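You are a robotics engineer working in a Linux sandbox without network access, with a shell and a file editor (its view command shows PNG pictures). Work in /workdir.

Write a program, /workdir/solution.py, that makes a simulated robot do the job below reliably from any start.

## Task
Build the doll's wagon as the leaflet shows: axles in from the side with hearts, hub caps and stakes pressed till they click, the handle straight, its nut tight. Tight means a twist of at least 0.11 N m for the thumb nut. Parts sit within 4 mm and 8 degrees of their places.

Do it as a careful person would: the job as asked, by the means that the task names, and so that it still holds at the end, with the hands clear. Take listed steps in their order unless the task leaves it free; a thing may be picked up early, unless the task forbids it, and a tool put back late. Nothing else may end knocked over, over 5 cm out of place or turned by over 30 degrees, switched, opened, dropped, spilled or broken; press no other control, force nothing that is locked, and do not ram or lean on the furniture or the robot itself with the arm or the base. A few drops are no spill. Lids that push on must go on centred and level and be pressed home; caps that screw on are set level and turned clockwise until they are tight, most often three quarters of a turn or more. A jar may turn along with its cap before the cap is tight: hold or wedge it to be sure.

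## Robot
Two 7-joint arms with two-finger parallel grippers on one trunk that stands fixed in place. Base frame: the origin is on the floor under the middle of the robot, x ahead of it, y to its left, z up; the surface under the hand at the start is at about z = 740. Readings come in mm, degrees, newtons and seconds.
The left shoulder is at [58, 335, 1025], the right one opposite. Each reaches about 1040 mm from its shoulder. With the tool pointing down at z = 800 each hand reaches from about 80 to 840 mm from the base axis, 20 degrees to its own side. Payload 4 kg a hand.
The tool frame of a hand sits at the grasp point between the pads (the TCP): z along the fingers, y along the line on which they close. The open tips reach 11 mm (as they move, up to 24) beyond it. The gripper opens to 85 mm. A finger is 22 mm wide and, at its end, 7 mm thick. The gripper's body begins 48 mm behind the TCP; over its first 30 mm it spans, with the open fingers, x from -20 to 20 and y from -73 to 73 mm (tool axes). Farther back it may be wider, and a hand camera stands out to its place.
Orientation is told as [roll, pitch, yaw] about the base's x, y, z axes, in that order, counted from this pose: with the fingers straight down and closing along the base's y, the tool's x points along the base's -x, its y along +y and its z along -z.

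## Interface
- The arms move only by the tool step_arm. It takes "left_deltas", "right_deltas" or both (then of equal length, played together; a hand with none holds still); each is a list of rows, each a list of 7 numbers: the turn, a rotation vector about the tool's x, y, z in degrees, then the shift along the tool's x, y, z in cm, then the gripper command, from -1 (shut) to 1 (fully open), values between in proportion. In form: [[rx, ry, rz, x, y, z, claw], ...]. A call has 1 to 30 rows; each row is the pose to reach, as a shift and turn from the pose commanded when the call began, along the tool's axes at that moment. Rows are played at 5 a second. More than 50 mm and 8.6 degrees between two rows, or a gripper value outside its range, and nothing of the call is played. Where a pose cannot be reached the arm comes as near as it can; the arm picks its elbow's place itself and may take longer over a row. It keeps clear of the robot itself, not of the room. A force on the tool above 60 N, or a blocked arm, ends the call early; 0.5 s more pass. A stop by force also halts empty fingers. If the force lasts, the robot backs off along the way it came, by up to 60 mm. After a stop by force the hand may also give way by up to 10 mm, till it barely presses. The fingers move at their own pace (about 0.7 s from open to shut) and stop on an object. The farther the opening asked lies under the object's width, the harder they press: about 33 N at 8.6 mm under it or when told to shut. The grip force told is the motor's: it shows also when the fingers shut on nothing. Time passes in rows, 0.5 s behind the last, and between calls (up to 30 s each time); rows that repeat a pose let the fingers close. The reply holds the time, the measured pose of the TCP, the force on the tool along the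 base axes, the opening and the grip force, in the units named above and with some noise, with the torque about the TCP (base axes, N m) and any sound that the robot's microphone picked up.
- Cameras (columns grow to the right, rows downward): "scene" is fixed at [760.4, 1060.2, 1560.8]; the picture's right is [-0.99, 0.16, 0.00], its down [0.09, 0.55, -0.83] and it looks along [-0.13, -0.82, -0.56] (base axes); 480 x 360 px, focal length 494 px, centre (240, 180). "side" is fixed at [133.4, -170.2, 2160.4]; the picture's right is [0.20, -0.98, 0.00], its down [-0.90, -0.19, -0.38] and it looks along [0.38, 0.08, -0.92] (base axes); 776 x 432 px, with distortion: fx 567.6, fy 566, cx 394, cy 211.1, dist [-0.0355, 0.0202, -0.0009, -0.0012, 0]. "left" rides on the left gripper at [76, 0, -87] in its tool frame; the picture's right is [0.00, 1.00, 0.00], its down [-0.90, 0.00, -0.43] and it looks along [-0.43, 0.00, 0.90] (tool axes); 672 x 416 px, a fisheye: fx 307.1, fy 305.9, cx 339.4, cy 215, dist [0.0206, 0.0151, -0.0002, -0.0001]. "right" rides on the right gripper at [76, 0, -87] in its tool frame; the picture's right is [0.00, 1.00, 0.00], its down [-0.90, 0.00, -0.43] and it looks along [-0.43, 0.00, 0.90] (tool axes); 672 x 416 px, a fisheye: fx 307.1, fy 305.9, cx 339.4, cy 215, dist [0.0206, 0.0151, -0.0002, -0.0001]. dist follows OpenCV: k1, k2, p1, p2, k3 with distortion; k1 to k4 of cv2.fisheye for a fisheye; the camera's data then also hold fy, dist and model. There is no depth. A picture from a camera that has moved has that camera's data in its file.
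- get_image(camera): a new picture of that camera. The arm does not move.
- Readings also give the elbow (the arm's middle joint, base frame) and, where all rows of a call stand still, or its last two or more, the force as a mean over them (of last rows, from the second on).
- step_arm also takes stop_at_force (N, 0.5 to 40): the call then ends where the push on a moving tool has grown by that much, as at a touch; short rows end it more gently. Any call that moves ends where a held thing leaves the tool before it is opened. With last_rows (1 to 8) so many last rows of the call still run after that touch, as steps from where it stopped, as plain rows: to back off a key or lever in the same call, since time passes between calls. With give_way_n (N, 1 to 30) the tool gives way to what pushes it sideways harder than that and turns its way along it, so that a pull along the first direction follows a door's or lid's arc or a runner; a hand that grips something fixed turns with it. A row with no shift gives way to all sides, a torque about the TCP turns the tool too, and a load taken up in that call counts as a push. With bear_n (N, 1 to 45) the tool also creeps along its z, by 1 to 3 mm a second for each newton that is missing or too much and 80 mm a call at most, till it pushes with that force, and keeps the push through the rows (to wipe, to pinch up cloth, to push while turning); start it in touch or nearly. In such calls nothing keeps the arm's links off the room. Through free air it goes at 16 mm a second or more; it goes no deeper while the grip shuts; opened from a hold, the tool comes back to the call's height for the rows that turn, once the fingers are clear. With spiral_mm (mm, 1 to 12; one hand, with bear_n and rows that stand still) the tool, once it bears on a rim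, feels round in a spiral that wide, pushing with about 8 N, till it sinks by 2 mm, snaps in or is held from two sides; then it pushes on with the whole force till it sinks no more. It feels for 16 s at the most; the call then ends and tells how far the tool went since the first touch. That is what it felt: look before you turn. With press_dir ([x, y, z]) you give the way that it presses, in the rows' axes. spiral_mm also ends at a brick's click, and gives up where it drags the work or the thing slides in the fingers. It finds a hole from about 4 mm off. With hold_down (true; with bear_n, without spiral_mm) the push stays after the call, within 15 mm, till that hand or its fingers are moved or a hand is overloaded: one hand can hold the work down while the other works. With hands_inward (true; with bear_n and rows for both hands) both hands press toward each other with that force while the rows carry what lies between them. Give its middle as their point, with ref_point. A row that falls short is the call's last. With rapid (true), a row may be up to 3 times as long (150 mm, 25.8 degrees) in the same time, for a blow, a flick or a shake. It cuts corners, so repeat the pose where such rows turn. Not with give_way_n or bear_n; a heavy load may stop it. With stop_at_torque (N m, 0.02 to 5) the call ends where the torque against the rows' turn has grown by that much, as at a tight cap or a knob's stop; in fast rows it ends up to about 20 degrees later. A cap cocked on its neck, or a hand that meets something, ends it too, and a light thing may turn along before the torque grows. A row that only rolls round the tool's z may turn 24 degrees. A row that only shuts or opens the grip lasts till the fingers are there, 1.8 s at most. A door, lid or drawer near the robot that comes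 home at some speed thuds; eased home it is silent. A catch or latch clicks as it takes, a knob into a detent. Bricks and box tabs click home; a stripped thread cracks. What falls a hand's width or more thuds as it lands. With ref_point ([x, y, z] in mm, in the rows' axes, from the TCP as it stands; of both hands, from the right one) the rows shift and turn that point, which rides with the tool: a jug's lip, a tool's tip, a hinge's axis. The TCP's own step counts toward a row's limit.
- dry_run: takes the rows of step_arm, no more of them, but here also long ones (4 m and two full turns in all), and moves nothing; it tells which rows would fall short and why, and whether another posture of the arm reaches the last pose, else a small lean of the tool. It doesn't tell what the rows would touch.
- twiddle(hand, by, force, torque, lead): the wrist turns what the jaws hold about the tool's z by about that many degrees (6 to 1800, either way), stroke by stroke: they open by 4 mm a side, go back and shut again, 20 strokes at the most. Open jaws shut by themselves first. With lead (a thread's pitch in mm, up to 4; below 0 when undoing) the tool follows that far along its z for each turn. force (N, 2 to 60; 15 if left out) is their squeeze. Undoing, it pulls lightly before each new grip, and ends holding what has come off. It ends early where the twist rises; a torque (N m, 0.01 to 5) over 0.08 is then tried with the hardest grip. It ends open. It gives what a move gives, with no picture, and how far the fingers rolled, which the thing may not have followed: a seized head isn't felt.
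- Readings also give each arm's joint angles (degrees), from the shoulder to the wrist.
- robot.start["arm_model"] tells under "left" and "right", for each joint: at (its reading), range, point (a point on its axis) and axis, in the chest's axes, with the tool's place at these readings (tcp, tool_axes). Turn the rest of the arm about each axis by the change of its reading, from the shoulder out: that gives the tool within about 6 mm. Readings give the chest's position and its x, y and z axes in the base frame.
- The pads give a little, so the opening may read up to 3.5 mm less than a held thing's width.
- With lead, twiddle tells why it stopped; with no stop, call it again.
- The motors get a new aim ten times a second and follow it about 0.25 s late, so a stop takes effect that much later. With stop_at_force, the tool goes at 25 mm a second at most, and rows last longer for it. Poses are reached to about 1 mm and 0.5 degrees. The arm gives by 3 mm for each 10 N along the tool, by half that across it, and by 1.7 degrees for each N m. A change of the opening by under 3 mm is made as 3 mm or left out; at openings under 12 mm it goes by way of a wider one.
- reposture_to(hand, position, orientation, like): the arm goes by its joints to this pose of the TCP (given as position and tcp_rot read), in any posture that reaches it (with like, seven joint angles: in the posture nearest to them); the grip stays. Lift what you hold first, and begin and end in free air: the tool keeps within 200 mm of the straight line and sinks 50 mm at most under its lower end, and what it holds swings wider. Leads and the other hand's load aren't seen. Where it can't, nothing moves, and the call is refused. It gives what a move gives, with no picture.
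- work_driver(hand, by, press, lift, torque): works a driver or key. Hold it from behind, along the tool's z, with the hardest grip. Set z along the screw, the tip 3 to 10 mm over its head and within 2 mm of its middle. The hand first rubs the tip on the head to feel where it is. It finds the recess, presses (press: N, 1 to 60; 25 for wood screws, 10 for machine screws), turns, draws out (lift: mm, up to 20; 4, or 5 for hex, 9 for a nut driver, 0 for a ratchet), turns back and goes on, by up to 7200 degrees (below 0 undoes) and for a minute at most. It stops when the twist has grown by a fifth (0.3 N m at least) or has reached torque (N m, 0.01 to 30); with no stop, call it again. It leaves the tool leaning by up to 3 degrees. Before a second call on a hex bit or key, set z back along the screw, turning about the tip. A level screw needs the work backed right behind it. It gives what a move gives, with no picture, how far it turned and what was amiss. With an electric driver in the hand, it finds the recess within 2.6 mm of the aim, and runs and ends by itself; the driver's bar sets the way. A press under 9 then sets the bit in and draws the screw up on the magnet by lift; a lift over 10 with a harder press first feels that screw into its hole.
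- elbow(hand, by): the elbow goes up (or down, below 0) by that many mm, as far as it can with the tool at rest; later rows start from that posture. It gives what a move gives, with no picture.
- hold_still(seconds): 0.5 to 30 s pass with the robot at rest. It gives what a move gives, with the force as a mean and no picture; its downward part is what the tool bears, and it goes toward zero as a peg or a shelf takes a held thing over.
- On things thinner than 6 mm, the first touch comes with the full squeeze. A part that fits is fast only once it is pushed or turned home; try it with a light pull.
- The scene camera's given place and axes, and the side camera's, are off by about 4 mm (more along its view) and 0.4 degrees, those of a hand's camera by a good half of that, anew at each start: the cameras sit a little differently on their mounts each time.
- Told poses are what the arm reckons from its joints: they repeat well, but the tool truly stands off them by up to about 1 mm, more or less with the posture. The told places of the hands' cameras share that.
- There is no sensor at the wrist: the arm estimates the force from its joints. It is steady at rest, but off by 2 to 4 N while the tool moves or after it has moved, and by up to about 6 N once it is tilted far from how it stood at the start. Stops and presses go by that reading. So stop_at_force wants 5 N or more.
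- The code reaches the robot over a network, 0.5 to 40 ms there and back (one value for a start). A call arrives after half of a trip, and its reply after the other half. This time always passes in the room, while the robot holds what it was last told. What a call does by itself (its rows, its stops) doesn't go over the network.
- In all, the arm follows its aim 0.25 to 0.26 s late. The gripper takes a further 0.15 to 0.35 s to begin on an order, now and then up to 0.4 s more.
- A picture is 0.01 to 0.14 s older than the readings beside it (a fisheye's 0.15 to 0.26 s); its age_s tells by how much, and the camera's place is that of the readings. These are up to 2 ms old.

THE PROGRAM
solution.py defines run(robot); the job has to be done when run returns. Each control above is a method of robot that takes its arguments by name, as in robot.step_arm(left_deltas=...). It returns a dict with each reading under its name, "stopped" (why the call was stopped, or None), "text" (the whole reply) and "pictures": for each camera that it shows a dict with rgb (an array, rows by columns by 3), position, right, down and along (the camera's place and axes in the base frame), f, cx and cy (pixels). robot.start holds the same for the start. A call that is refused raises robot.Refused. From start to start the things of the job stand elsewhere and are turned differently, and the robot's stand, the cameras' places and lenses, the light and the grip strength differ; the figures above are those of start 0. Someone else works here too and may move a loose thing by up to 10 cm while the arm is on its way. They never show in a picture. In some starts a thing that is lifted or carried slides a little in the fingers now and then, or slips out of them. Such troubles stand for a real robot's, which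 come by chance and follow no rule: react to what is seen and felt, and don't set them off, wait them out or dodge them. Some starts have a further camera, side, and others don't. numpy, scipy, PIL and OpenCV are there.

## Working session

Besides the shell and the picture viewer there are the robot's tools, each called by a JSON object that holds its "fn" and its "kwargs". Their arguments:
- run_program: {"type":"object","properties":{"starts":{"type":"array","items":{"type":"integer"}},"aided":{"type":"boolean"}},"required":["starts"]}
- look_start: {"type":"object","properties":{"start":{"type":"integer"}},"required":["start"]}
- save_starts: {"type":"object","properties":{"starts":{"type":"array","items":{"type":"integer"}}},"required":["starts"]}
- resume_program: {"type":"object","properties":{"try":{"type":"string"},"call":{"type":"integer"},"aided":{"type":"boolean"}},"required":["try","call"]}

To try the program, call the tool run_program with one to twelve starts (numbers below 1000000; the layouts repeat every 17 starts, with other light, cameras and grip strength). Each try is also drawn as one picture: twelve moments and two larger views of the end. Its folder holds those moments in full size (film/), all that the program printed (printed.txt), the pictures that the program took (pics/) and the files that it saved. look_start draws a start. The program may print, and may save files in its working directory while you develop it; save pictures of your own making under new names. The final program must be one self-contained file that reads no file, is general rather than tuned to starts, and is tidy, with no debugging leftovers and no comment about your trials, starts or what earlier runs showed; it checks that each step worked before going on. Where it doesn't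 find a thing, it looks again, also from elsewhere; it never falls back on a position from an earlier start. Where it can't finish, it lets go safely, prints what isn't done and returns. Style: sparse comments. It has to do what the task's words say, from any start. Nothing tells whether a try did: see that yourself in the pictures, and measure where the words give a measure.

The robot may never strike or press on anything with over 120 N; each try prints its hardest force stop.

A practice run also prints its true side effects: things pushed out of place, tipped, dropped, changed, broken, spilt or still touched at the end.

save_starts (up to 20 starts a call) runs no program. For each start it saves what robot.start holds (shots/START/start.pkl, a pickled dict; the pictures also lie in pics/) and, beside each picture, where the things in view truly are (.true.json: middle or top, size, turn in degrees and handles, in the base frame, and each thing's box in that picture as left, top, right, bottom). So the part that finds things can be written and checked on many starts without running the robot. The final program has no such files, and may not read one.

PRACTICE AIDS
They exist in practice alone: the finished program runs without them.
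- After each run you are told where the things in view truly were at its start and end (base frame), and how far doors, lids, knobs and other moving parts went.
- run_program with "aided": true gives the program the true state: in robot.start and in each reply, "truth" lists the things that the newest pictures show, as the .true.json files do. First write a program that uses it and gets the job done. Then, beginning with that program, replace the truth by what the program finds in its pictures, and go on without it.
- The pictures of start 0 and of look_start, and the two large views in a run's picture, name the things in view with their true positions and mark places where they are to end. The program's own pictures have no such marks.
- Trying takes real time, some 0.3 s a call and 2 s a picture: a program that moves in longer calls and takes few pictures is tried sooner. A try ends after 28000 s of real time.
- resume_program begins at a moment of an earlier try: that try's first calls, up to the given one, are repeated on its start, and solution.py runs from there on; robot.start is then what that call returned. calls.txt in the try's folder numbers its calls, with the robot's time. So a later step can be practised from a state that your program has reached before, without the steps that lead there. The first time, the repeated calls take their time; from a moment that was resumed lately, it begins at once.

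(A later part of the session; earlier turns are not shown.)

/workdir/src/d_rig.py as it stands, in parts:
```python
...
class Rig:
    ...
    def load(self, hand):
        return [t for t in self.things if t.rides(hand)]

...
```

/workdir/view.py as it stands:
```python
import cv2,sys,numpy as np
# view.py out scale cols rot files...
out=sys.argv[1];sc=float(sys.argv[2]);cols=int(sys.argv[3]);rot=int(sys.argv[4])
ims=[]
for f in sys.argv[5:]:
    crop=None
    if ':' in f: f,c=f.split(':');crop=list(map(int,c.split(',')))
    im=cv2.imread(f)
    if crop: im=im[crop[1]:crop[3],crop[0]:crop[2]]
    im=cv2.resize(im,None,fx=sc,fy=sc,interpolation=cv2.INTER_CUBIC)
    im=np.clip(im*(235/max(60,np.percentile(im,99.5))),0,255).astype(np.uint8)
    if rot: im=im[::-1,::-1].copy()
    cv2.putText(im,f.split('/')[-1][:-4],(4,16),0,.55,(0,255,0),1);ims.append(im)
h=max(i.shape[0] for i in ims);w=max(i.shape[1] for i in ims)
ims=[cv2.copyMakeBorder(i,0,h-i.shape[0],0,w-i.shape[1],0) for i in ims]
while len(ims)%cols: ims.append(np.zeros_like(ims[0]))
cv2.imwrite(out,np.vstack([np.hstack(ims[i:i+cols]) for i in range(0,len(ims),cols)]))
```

```bash
cd /workdir && ./lg 041_start5 '^\[(22[4-9]|23[0-9]) ' 150; ls runs/041_start5/film runs/041_start5/pics | tr '\n' ' ' | cut -c1-1500; grep -n "" runs/041_start5/calls.txt | sed -n 232,237p | cut -c1-250
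```

```text
[224 464s] step_ r 3 [ 408.2 -204.6 801. ] w 22.1 F [-0.5 1.1 0. ] 
[224 464s] > insert left axle [408.6 -21.8 823.5]
[225 466s] step_ l 6 [410.7 -22.7 805.6] w 5.9 F [ 2.3 -1.2 0.8] 
[226 472s] step_ l 28 [410.1 -61.5 805.6] w 5.9 F [ 1.2 1. -1.4] {'stop_at_force': 5} 
[227 476s] step_ l 14 [410.2 -80.3 805.7] w 5.9 F [2.7 0.7 1.8] {'stop_at_force': 5} 
[228 477s] step_ l 3 [410.2 -80.3 805.8] w 20.1 F [3.2 0.5 2. ] 
[229 479s] step_ l 6 [410.2 -52.4 864.3] w 20.1 F [ 2. -0.1 -1.1] 
[229 479s] > push_home left 
[230 480s] step_ l 3 [410.2 -52.6 864.3] w 0.0 F [ 2. 0. -1.3] 
[231 482s] step_ l 8 [410.6 21.6 850.3] w 0.0 F [ 0.9 1. -0.4] 
[232 485s] repos l 0 [409.9 21.5 850.4] w 0.0 F [ 2.1 -2.1 -0.3] 
[233 486s] step_ l 6 [409.9 22.3 799.6] w 0.0 F [1.6 0. 1.3] 
[234 489s] step_ l 23 [410.6 -3.4 800. ] w 0.0 F [ 0.8 -0.7 1.8] {'stop_at_force': 9}  stopped in row 9 (left hand): FORCE
[235 491s] step_ l 28 [409.9 -10.5 800. ] w 0.0 F [ 1.6 -1. 0.8] {'stop_at_force': 6}  stopped in row 7 (left hand): FORCE
[235 491s] TROUBLE the axle does not slide home ['full:2018', 'build:1856', 'fit_axle:1569', 'g:1984', 'push_home:1589']
[235 491s] > tidy_up
[236 493s] step_ l 8 [409.8 22.1 850.4] w 0.0 F [ 1.1 -0.4 -0.5] 
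[237 494s] step_ r 3 [ 409. -207.2 800.8] w 36.3 F [0.6 2.2 0.5] 
[238 497s] step_ r 9 [ 408.9 -239.4 857.6] w 36.3 F [ 0. 2. -0.7] 
[238 497s] MARK 238 real 375 cpu 56
[238 497s] STEP second front wheel
[238 497s] > take left body [ 506.6 -173.8 767.9] slant 0 at [-62. 0. -50.2] open 42 pen 0.0
[239 499s] step_ l 3 [409.9 22. 850. ] w 55.1 F [ 1. -0.3 -0.5] 
runs/041_start5/film: 00_0s.png 01_24s.png 02_56s.png 03_110s.png 04_154s.png 05_194s.png 06_243s.png 07_301s.png 08_373s.png 09_485s.png 10_600s.png 11_722s.png  runs/041_start5/pics: 000_left.json 000_left.png 000_right.json 000_right.png 000_scene.json 000_scene.png 000_side.json 000_side.png 005_left.json 005_left.png 012_right.json 012_right.png 017_left.json 017_left.png 020_left.json 020_left.png 025_left.json 025_left.png 029_left.json 029_left.png 032_right.json 032_right.png 036_right.json 036_right.png 039_right.json 039_right.png 044_right.json 044_right.png 048_right.json 048_right.png 056_right.json 056_right.png 059_right.json 059_right.png 066_left.json 066_left.png 074_left.json 074_left.png 077_left.json 077_left.png 087_right.json 087_right.png 103_right.json 103_right.png 107_right.json 107_right.png 124_right.json 124_right.png 128_right.json 128_right.png 144_right.json 144_right.png 148_right.json 148_right.png 156_left.json 156_left.png 166_left.json 166_left.png 183_left.json 183_left.png 185_right.json 185_right.png 189_right.json 189_right.png 216_right.json 216_right.png 219_right.json 219_right.png 225_left.json 225_left.png 234_left.json 234_left.png 250_left.json 250_left.png 252_right.json 252_right.png 256_right.json 256_right.png 284_left.json 284_left.png 299_left.json 299_left.png 303_left.json 303_left.png 311_right.json 311_right.png 322_left.json 322_left.png 328_left.json 328_left.png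 335_left.json 335_left.png 344_right.json 344_right.
232:232 484.8 s reposture_to
233:233 486.5 s step_arm
234:234 488.8 s step_arm
235:235 490.8 s step_arm
236:236 493.0 s step_arm
237:237 494.5 s step_arm
```

```bash
cd /workdir && python3 -c "
from PIL import Image;print(Image.open('runs/041_start5/film/09_485s.png').size)"; ls runs/041_start5/pics | tail -12 | tr '\n' ' '; python3 view.py v/a.png 1.3 2 0 runs/041_start5/film/09_485s.png runs/041_start5/pics/299_left.png runs/041_start5/pics/284_left.png runs/041_start5/pics/303_left.png
```

```text
(640, 400)
344_right.json 344_right.png 364_left.json 364_left.png 367_left.json 367_left.png 372_left.json 372_left.png 382_right.json 382_right.png 394_left.json 394_left.png 
```

View /workdir/v/a.png

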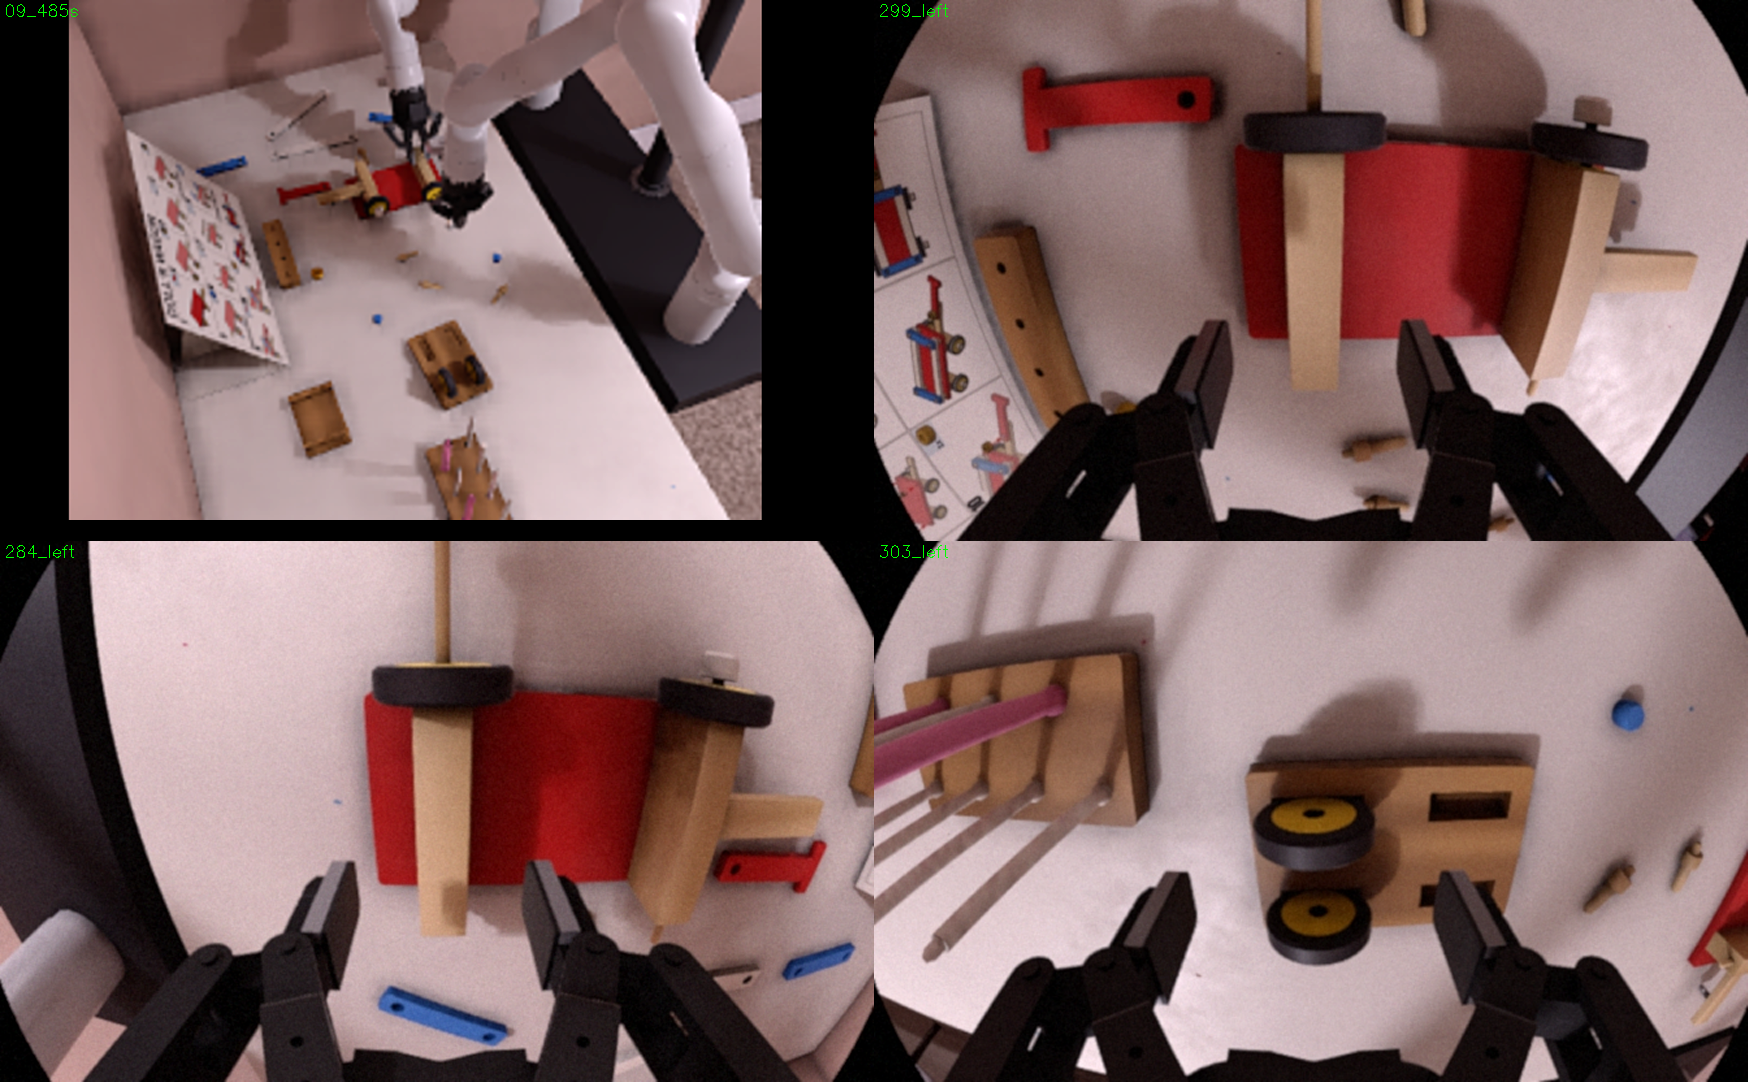

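```bash
cd /workdir && ./lg 041_start13 'STEP|fit#|TROUBLE|> |FORCE|left the' 150 | sed -n '/STEP second front/,$p' | grep -v set_down | head -60; ./lg 041_start11 'STEP|fit#|TROUBLE|FORCE|left the' 150 | grep -B5 -A3 TROUBLE | head -40
```

```text
[241 500s] STEP second front wheel
[241 500s] > take left body [ 525.7 -149.7 767.9] slant 0 at [-62. 0. -50.2] open 42 pen 0.0
[249 517s] fit#34 reach body on - q=0.89 ok moved [ 2.1 -0.6 0. ] [-0. -0. -0.1] true-[-2 0 0] yaw-0.2 tilt180
[263 544s] > take left wheel [468.8 228.9 774. ] slant 90 at [-10.9 0. -6. ] open 78 pen 0.0
[268 555s] fit#36 reach wheel on - q=0.95 ok moved [-0.4 2.2 -0. ] [-0. 0. 1.7] true-[-1 -1 0] tilt90
[276 568s] fit#37 see_body body on - q=0.87 ok moved [-0.1 0.1 0. ] [-0. -0. -0.] true-[0 0 0] yaw-0.1 tilt180
[276 568s] > push_home right 
[283 584s] > present left wheel [468.8 231.3 834.3]
[286 588s] fit#38 present body on - q=0.78 ok moved [ 0.9 1.9 -0. ] [ 0. 0. -0.3] true-[-1 -2 0] yaw0.2 tilt180
[286 588s] fit#39 present body on - q=0.72 ok moved [0.1 0. 0. ] [-0. -0. -0.] true-[0 0 0] yaw-0.1 tilt180
[286 588s] fit#40 in_hand wheel on left q=0.99 ok moved [-1.9 0.4 2. ] [ 0. -0.3 0.3] true-[-1 0 2] tilt90
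[286 588s] > insert left wheel [426.7 -37.1 804.1]
[292 600s] fit#41 sits wheel on body q=0.99 ok moved [-0.9 -1.1 3.7] [ 0.1 -0.2 0.1] true-[-2 1 3] tilt90
[293 602s] STEP second rear wheel
[293 602s] > take left wheel [422. 198.4 774. ] slant 75 at [13.1 -0. -5. ] open 78 pen 0.4
[300 618s] fit#42 reach wheel on - q=0.69 ok moved [-2.9 2.9 -0. ] [-0. 0. 0.5] true-[ 1 -1 0] tilt90
[310 638s] fit#43 see_body body on - q=0.89 ok moved [ 0.3 -0.4 0. ] [-0. -0. -0.] true-[0 0 0] yaw-0.1 tilt180
[310 638s] > push_home right 
[317 653s] > present left wheel [419.1 201.5 833.8]
[320 657s] fit#44 present body on - q=0.74 ok moved [ 0.1 1.3 -0. ] [-0. -0. -0.] true-[ 0 -1 0] yaw-0.1 tilt180
[320 657s] fit#45 present body on - q=0.80 ok moved [0.2 0.3 0. ] [ 0. -0. 0.2] true-[0 0 0] yaw-0.2 tilt180
[320 657s] fit#46 in_hand wheel on left q=1.00 ok moved [-2.2 0.3 2.4] [-0.1 -0.3 0.5] true-[ 0 -2 3] tilt90
[320 657s] fit#47 in_hand wheel on left q=1.00 ok moved [-0.1 0. 0.2] [-0. 0.1 0.1] true-[ 0 -2 3] tilt90
[320 657s] > insert left wheel [551.3 -35.1 803. ]
[326 669s] fit#48 sits wheel on body q=0.75 ok moved [-1.1 0.8 2.7] [ 0.3 -0.1 0.2] true-[-1 -1 2] tilt90
[327 671s] STEP front hub cap
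[327 671s] > take left cap [742.9 53.7 746.4] slant 45 at [ -9.5 0. -26.4] open 32 pen 0.0
[331 678s] fit#49 reach cap on - q=0.97 ok moved [-1.2 0.8 0. ] [-0. -0. -1.5] true-[ 0 -2 0] tilt0
[341 696s] fit#50 see_body body on - q=0.93 ok moved [-0.2 -0.3 0. ] [-0. -0. -0.3] true-[0 0 0] yaw0.1 tilt180
[341 696s] > push_home right 
[347 710s] > present left cap [741.5 55.1 807.2]
[351 718s] fit#51 present body on - q=0.46 ok moved [ 1.2 13.1 -0. ] [ 0. -0. -2.2] true-[ -1 -13 0] yaw2.3 tilt180
[351 718s] TROUBLE the wagon is not where it was ['build:1856', 'fit_cap:1617', 'slip_on:1601', 'g:1984', 'present:1442']
[351 718s] > tidy_up
[363 742s] > locate body [ 454.1 -150.9 767.9]
[373 767s] fit#53 recognise body ok moved [ 0.1 0.4 -0. ] at [ 454.2 -150.6 767.9] true-[0 0 0] yaw0.0 tilt180
[373 767s] STEP front hub cap
[373 767s] > take left cap [350. 33.8 746.4] slant 45 at [ -9.5 -0. -26.4] open 32 pen 0.0
[379 782s] fit#54 reach cap on - q=0.79 ok moved [ 0.3 -0.1 -0. ] [-0. 0. 1.8] true-[ 0 -2 0] tilt0
[389 804s] fit#55 see_body body on - q=0.93 ok moved [-0.1 -0.3 0. ] [-0. -0. -0.1] true-[0 0 0] yaw0.1 tilt180
[389 804s] > push_home right 
[397 821s] > present left cap [335.9 504.7 979.2]
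[402 833s] fit#56 present body on - q=0.53 ok moved [ 0.5 11.9 -0. ] [ 0. -0. -2.5] true-[ -1 -12 0] yaw2.6 tilt180
[402 833s] TROUBLE the wagon is not where it was ['build:1856', 'fit_cap:1617', 'slip_on:1601', 'g:1984', 'present:1442']
[402 833s] > tidy_up
[413 855s] > locate body [ 454.1 -150.8 767.9]
[422 873s] fit#58 recognise body ok moved [ 0.2 0.4 -0. ] at [ 454.3 -150.5 767.9] true-[ 0 -1 0] yaw0.0 tilt180
[422 873s] STEP front hub cap
[422 873s] > take left cap [697.8 -85.6 746.4] slant 45 at [ -9.5 -0. -26.4] open 32 pen 0.0
[432 898s] fit#59 reach cap on - q=0.85 ok moved [ 0.9 -0.2 0. ] [-0. -0. 1.9] true-[-1 1 0] tilt0
[443 920s] fit#60 see_body body on - q=0.94 ok moved [-0. -0.1 0. ] [-0. -0. -0.] true-[0 0 0] yaw0.1 tilt180
[443 920s] > push_home right 
[451 937s] > present left cap [332. 492.6 980. ]
[456 946s] fit#61 present body on - q=0.51 ok moved [ 0.3 12.3 -0. ] [ 0. -0. -2.8] true-[ -1 -13 0] yaw2.8 tilt180
[456 946s] TROUBLE the wagon is not where it was ['build:1856', 'fit_cap:1617', 'slip_on:1601', 'g:1984', 'present:1442']
[84 181s] fit#11 set_down body on - q=0.85 ok moved [-0. 0.4 0. ] [0. 0. 0.1] true-[0 0 0] yaw-0.1 tilt180
[89 192s] fit#12 see_body body on - q=0.86 ok moved [-0.1 -0.3 0. ] [-0. 0. 0.1] true-[0 0 0] yaw-0.2 tilt180
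[97 211s] fit#13 reach axle on - q=1.00 ok moved [-0.2 -1.8 0. ] [-0. 0. -0.] true-[1 0 0] tilt90
[107 230s] fit#14 <genexpr> wheel on - q=0.50 FAIL moved [-0.6 -0.6 -0. ] [-0.4 0.1 -1.7] true-[1 0 0] tilt90
[107 230s] fit#15 <genexpr> wheel on - q=0.52 FAIL moved [-0.7 -1.1 0. ] [-0.4 -0.2 -1.3] true-[1 0 0] tilt90
[107 230s] TROUBLE the wheel is not where it was ['run:1963', 'full:2018', 'build:1856', 'fit_axle:1540', 'wheel_on_axle:1526']
[117 262s] fit#16 recognise wheel ok moved [-0.1 0. 0. ] at [544.9 223.6 774. ] true-[1 0 0] tilt90
[124 275s] fit#17 recognise axle ok propped moved [15.4 -1.3 -5.5] at [455.2 233.7 744.2] true-[-14 1 2] tilt92
[124 275s] STEP front axle
--
[192 417s] fit#27 see_body body on - q=0.93 ok moved [ 0.1 -0.5 0. ] [-0. 0. 0.1] true-[0 0 0] yaw-0.5 tilt180
[197 430s] fit#28 reach axle on - q=0.84 ok moved [ 0.2 -0.4 -0. ] [ 0. -0. -0.2] true-[-14 2 2] tilt92
[207 447s] fit#29 <genexpr> wheel on - q=0.61 ok moved [ 2. 1.2 -0. ] [0. 0.2 1.9] true-[1 1 0] tilt90
[207 447s] fit#30 in_hand axle on left q=0.87 ok moved [-0. 0.1 0.9] [-0. 2.1 0.1] true-[-15 2 0] tilt81
[207 447s] fit#31 in_hand axle on left q=0.87 ok moved [-0.2 0. -0.3] [-0. 0.6 0. ] true-[-15 2 0] tilt81
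[225 487s] TROUBLE the wheel is not on the axle ['<module>:74', 'run:1963', 'full:2018', 'build:1856', 'fit_axle:1558']
[236 508s] fit#32 set_down axle on - q=0.89 ok moved [-0.6 1.5 -0. ] [ 0. -0. 0.1] true-[ 9 13 0] tilt92
[246 531s] fit#33 recognise wheel FAIL moved [0. 0. 0.] at [423.1 -49.9 821.6] true-[129 -58 -40] tilt90
[281 592s] fit#34 recognise wheel FAIL moved [0. 0. 0.] at [423.1 -49.9 821.6] true-[129 -58 -40] tilt90
[290 609s] fit#35 recognise wheel FAIL moved [0. 0. 0.] at [423.1 -49.9 821.6] true-[129 -58 -40] tilt90
[323 664s] fit#36 recognise wheel FAIL moved [0. 0. 0.] at [423.1 -49.9 821.6] true-[129 -58 -40] tilt90
[332 682s] fit#37 recognise wheel FAIL moved [0. 0. 0.] at [423.1 -49.9 821.6] true-[129 -58 -40] tilt90
[332 682s] TROUBLE the wheel is nowhere to be seen ['_tidied:2000', 'g:1984', 'tidy_up:1300', 'g:1984', 'locate:955']
```

```bash
cd /workdir && cat dev/off.py; python3 view.py v/a.png 0.65 2 0 runs/041_start13/fits/051_0.jpg runs/041_start13/fits/040_0.jpg runs/041_start11/fits/014_0.jpg runs/041_start11/fits/028_0.jpg
```

```text
import sys,pickle,json,glob,time,os,warnings
src=''.join(open(f).read() for f in sorted(glob.glob('/workdir/src/[a-y]_*.py')))
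exec(compile(src,'lib','exec'))
np.set_printoptions(precision=2,suppress=True,linewidth=170)
class Rob: pass
def hands_of(start):
    r=Rob();r.start=pickle.load(open(f'/workdir/shots/{start}/start.pkl','rb'));return {n:Hand(r.start,n) for n in('left','right')},r
def old_views(run,start):
    H,r=hands_of(start);V=[]
    for n in H: V.append(View(H[n],r.start['pictures'][n],H.values()));V[-1].tag='start'
    for l in pickle.load(open(f'/workdir/runs/{run}/log.pkl','rb')):
        for h in H.values():
            if h.name+'_position' in l['o']: h.read(l['o'])
        v=View(H[l['hand']],l['pic'],H.values());v.tag=l['tag'];V.append(v)
    return H,V
def truth(start):
    T={}
    for f in glob.glob(f'/workdir/shots/{start}/pics/*.true.json'):
        for t in json.load(open(f))['things']: T[t['name'],tuple(t['centre'])]=t
    return list(T.values())
def draw(v,things,others,scale=3,crop=True,reach=2,pad=25):
    im=cv2.resize(np.clip(v.rgb[...,::-1]*190,0,255).astype(np.uint8),None,fx=scale,fy=scale,interpolation=cv2.INTER_CUBIC);U=[]
    for t in things:
        P,out,tg,found,idx=v.edges(t,[p for o in others if o is not t for p in o.pieces(v)],reach)
        uv=v.project(put(t.pose(v),P));U.append(uv)
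        for u,n,g,f in zip(uv,out,tg,found):
            e=g-u@n;c=(0,255,0) if f and abs(e)<1.3 else (255,0,255)
            cv2.circle(im,tuple(((u+.5)*scale*16-8).astype(int)),16,c,-1,cv2.LINE_AA,4)
    U=np.vstack(U)
    if crop and len(U):
        a=np.maximum(U.min(0)-pad,0).astype(int)*scale;b=(U.max(0)+pad).astype(int)*scale;im=im[a[1]:b[1],a[0]:b[0]]
    return im[::-1,::-1].copy()
def sheet(ims,f='/workdir/v/a.png',W=1800):
    rows=[[]]
    for i in ims:
        if sum(k.shape[1]+4 for k in rows[-1])+i.shape[1]>W and rows[-1]: rows.append([])
        rows[-1].append(i)
    rows=[np.hstack([cv2.copyMakeBorder(i,0,max(k.shape[0] for k in r)+4-i.shape[0],0,4,0) for i in r]) for r in rows]
    w=max(r.shape[1] for r in rows);cv2.imwrite(f,np.vstack([cv2.copyMakeBorder(r,0,0,0,w-r.shape[1],0) for r in rows]))
def pic_views(run,start):
    H,r=hands_of(start);V=[]
    for f in sorted(glob.glob(f'/workdir/runs/{run}/pics/*_left.json')+glob.glob(f'/workdir/runs/{run}/pics/*_right.json')):
        p=json.load(open(f));p['rgb']=cv2.imread(f[:-4]+'png')[...,::-1];h=H[f[:-5].split('_')[-1]]
        h.T=frame(p['position'],p['along'],p['right'])@inv(MOUNT);h.q=None;V.append(View(h,p,[h]))
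    return H,V
def load(path,cls=None):
    class U(pickle.Unpickler):
        def persistent_load(s,p): return globals()[p[1]] if p[0]=='c' else SHAPES[p[1]] if p[0]=='l' else SHAPES[p[1]][p[2]]
    d,n=U(open(path,'rb')).load();cls=cls or Handler;job=cls.__new__(cls);job.__dict__.update(d);return job
def why(job,h,t,G,poses):
  for g in G:
    for P in poses:
      for T in (P@g.T,P@g.T@HOVER):
        q,s=h.posture(T);pc=h.pieces(T,g.opening,q)
        gaps={o.kind+str(i):round(separation(pc,o.pieces(),12),1) for i,o in enumerate(job.things+job.fixed+[TOP])}
        print(T[:3,3],None if q is None else q.round(),round(s,2),{k:float(v) for k,v in gaps.items() if v<12})
```

View /workdir/v/a.png

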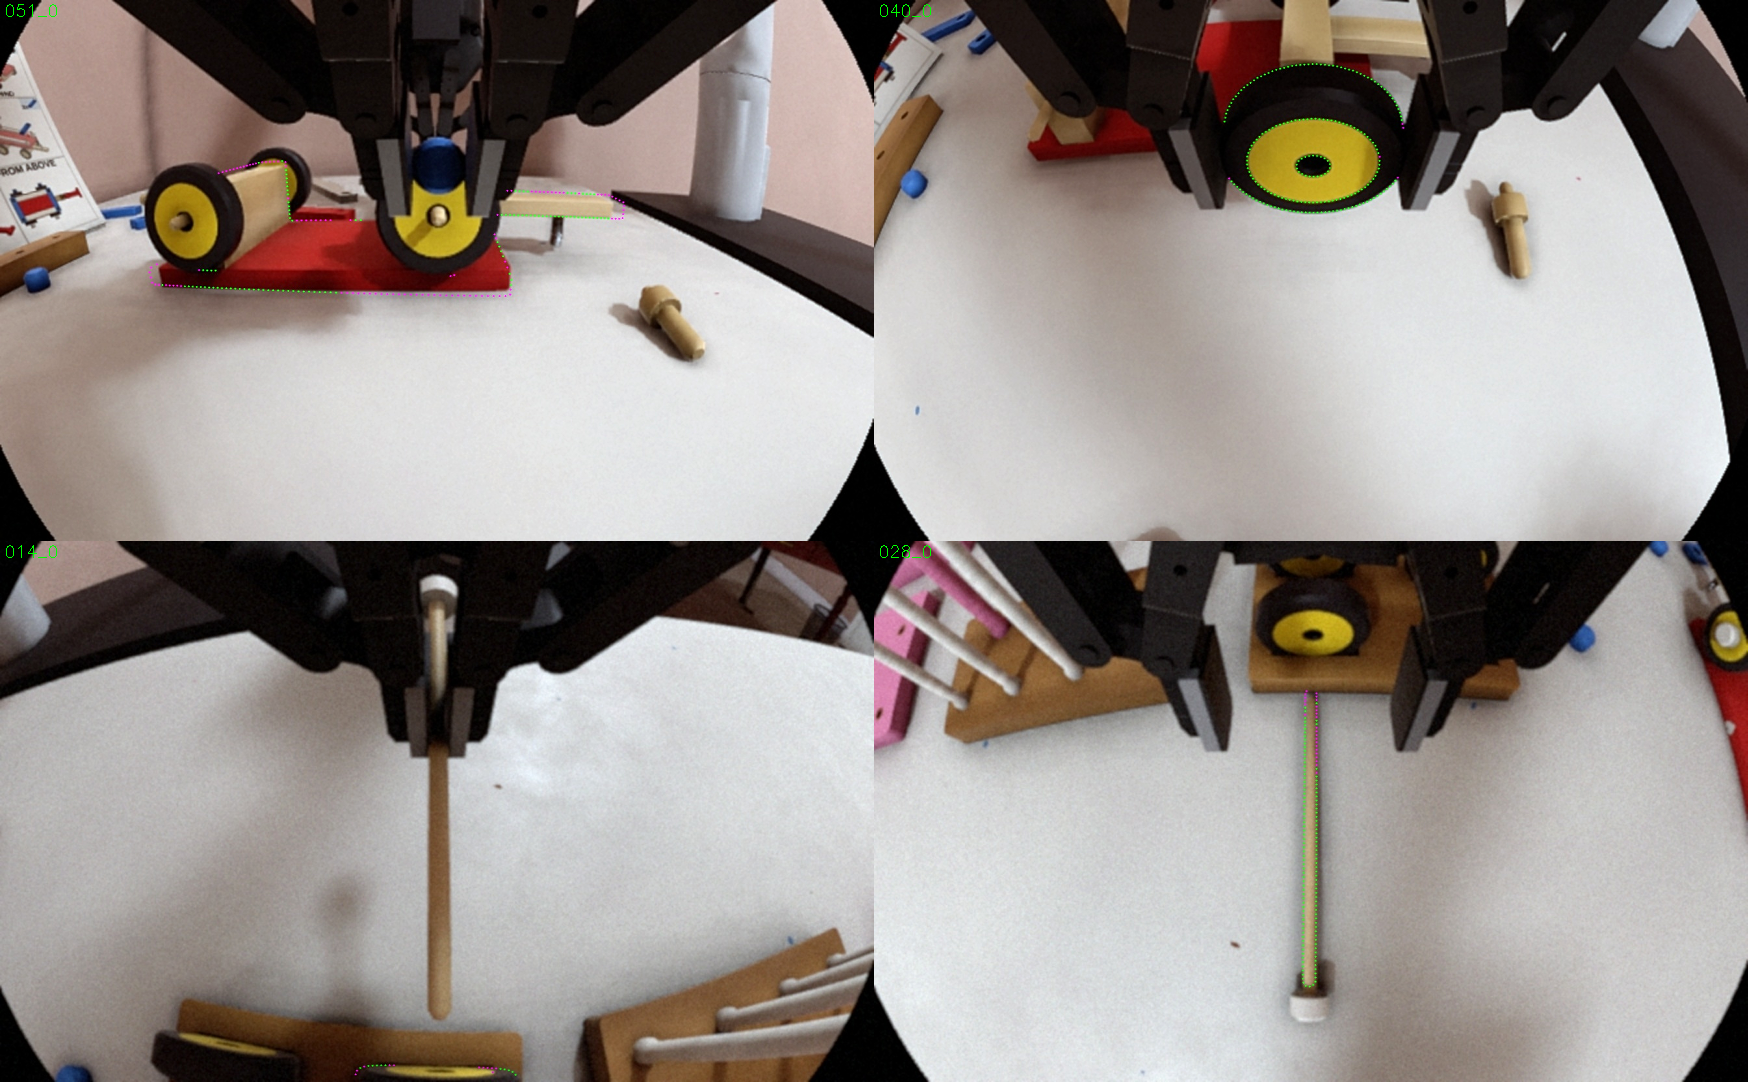

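```bash
cd /workdir && grep -h mount runs/041*/log.txt runs/038*/log.txt | cut -d']' -f2- ; python3 - <<'EOF'
import json,glob
seen={}
for f in glob.glob('/workdir/shots/0/pics/*.true.json'):
    for t in json.load(open(f))['things']: seen[t['name']]=t
for k,t in seen.items(): print({a:b for a,b in t.items() if a not in('box',)})
EOF
```

```text
 mount left [ 1.6  0.5 -2.7] [-0.2  0.2  0.1]
 mount right [ 1.6  0.3 -2.9] [-0.  -0.1  0. ]
 mount left [ 2.  -1.6 -3.6] [-0.  0.  0.]
 mount right [ 1.1 -1.   0.9] [-0.2  0.4 -0.2]
 mount left [ 2.6 -1.9  6.3] [-0.2 -0.  -0.1]
 mount right [0.  0.7 1.9] [-0.2  0.1  0.3]
 mount left [0.  1.2 5.2] [-0.1 -0.   0.1]
 mount right [-2.1 -1.3  3.4] [-0.   0.2 -0.3]
 mount left [ 1.2  1.5 -0.2] [-0.  -0.2  0.1]
 mount right [2.1 0.6 2.9] [-0.1  0.3 -0.1]
 mount left [ 0.5  1.4 -5.1] [-0.4 -0.3  0.1]
 mount right [ 1.6  0.4 -4.3] [-0.   0.   0.3]
 mount left [ 1.8  0.3 -2.9] [-0.2  0.2  0. ]
 mount right [ 2.3  0.2 -3. ] [-0.  -0.2 -0. ]
 mount left [ 2.7 -2.   6.1] [-0.2 -0.  -0.2]
 mount right [0.1 0.2 1.9] [-0.3  0.1  0.3]
 mount left [0.  1.1 4.9] [-0.2 -0.   0.1]
 mount right [-1.9 -1.   3.1] [ 0.   0.2 -0.3]
 mount left [ 0.4  1.6 -4.9] [-0.4 -0.3  0.1]
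 mount right [ 1.6  0.4 -4.1] [-0.   0.1  0.3]
{'name': 'doll wagon body', 'centre': [614.0, -65.0, 768.0], 'size': [272.0, 110.0, 56.0], 'yaw': 93.0, 'tilt': 180, 'foot_top_z': [740.0, 796.0]}
{'name': 'wagon axle', 'centre': [701.0, 264.0, 761.0], 'size': [18.0, 18.0, 163.0], 'yaw': -174.0, 'tilt': 90, 'foot_top_z': [750.0, 772.0]}
{'name': 'wagon wheel', 'centre': [544.0, 183.0, 774.0], 'size': [56.0, 56.0, 14.0], 'yaw': -74.0, 'tilt': 90, 'foot_top_z': [744.0, 803.0]}
{'name': 'long side rail', 'centre': [535.0, -422.0, 745.0], 'size': [200.0, 22.0, 10.0], 'yaw': 41.0, 'tilt': 0, 'foot_top_z': [740.0, 750.0]}
{'name': 'short end rail', 'centre': [796.0, -465.0, 745.0], 'size': [110.0, 22.0, 10.0], 'yaw': 66.0, 'tilt': 0, 'foot_top_z': [740.0, 750.0]}
{'name': 'wagon handle', 'centre': [627.0, -285.0, 744.0], 'size': [112.0, 48.0, 9.0], 'yaw': -21.0, 'tilt': 0, 'foot_top_z': [740.0, 749.0]}
{'name': 'hub cap', 'centre': [789.0, 204.0, 746.0], 'size': [18.0, 18.0, 13.0], 'yaw': 96.0, 'tilt': 0, 'foot_top_z': [740.0, 753.0]}
{'name': 'corner stake', 'centre': [495.0, -133.0, 748.0], 'size': [17.0, 17.0, 48.0], 'yaw': -82.0, 'tilt': 98, 'foot_top_z': [734.0, 761.0]}
```

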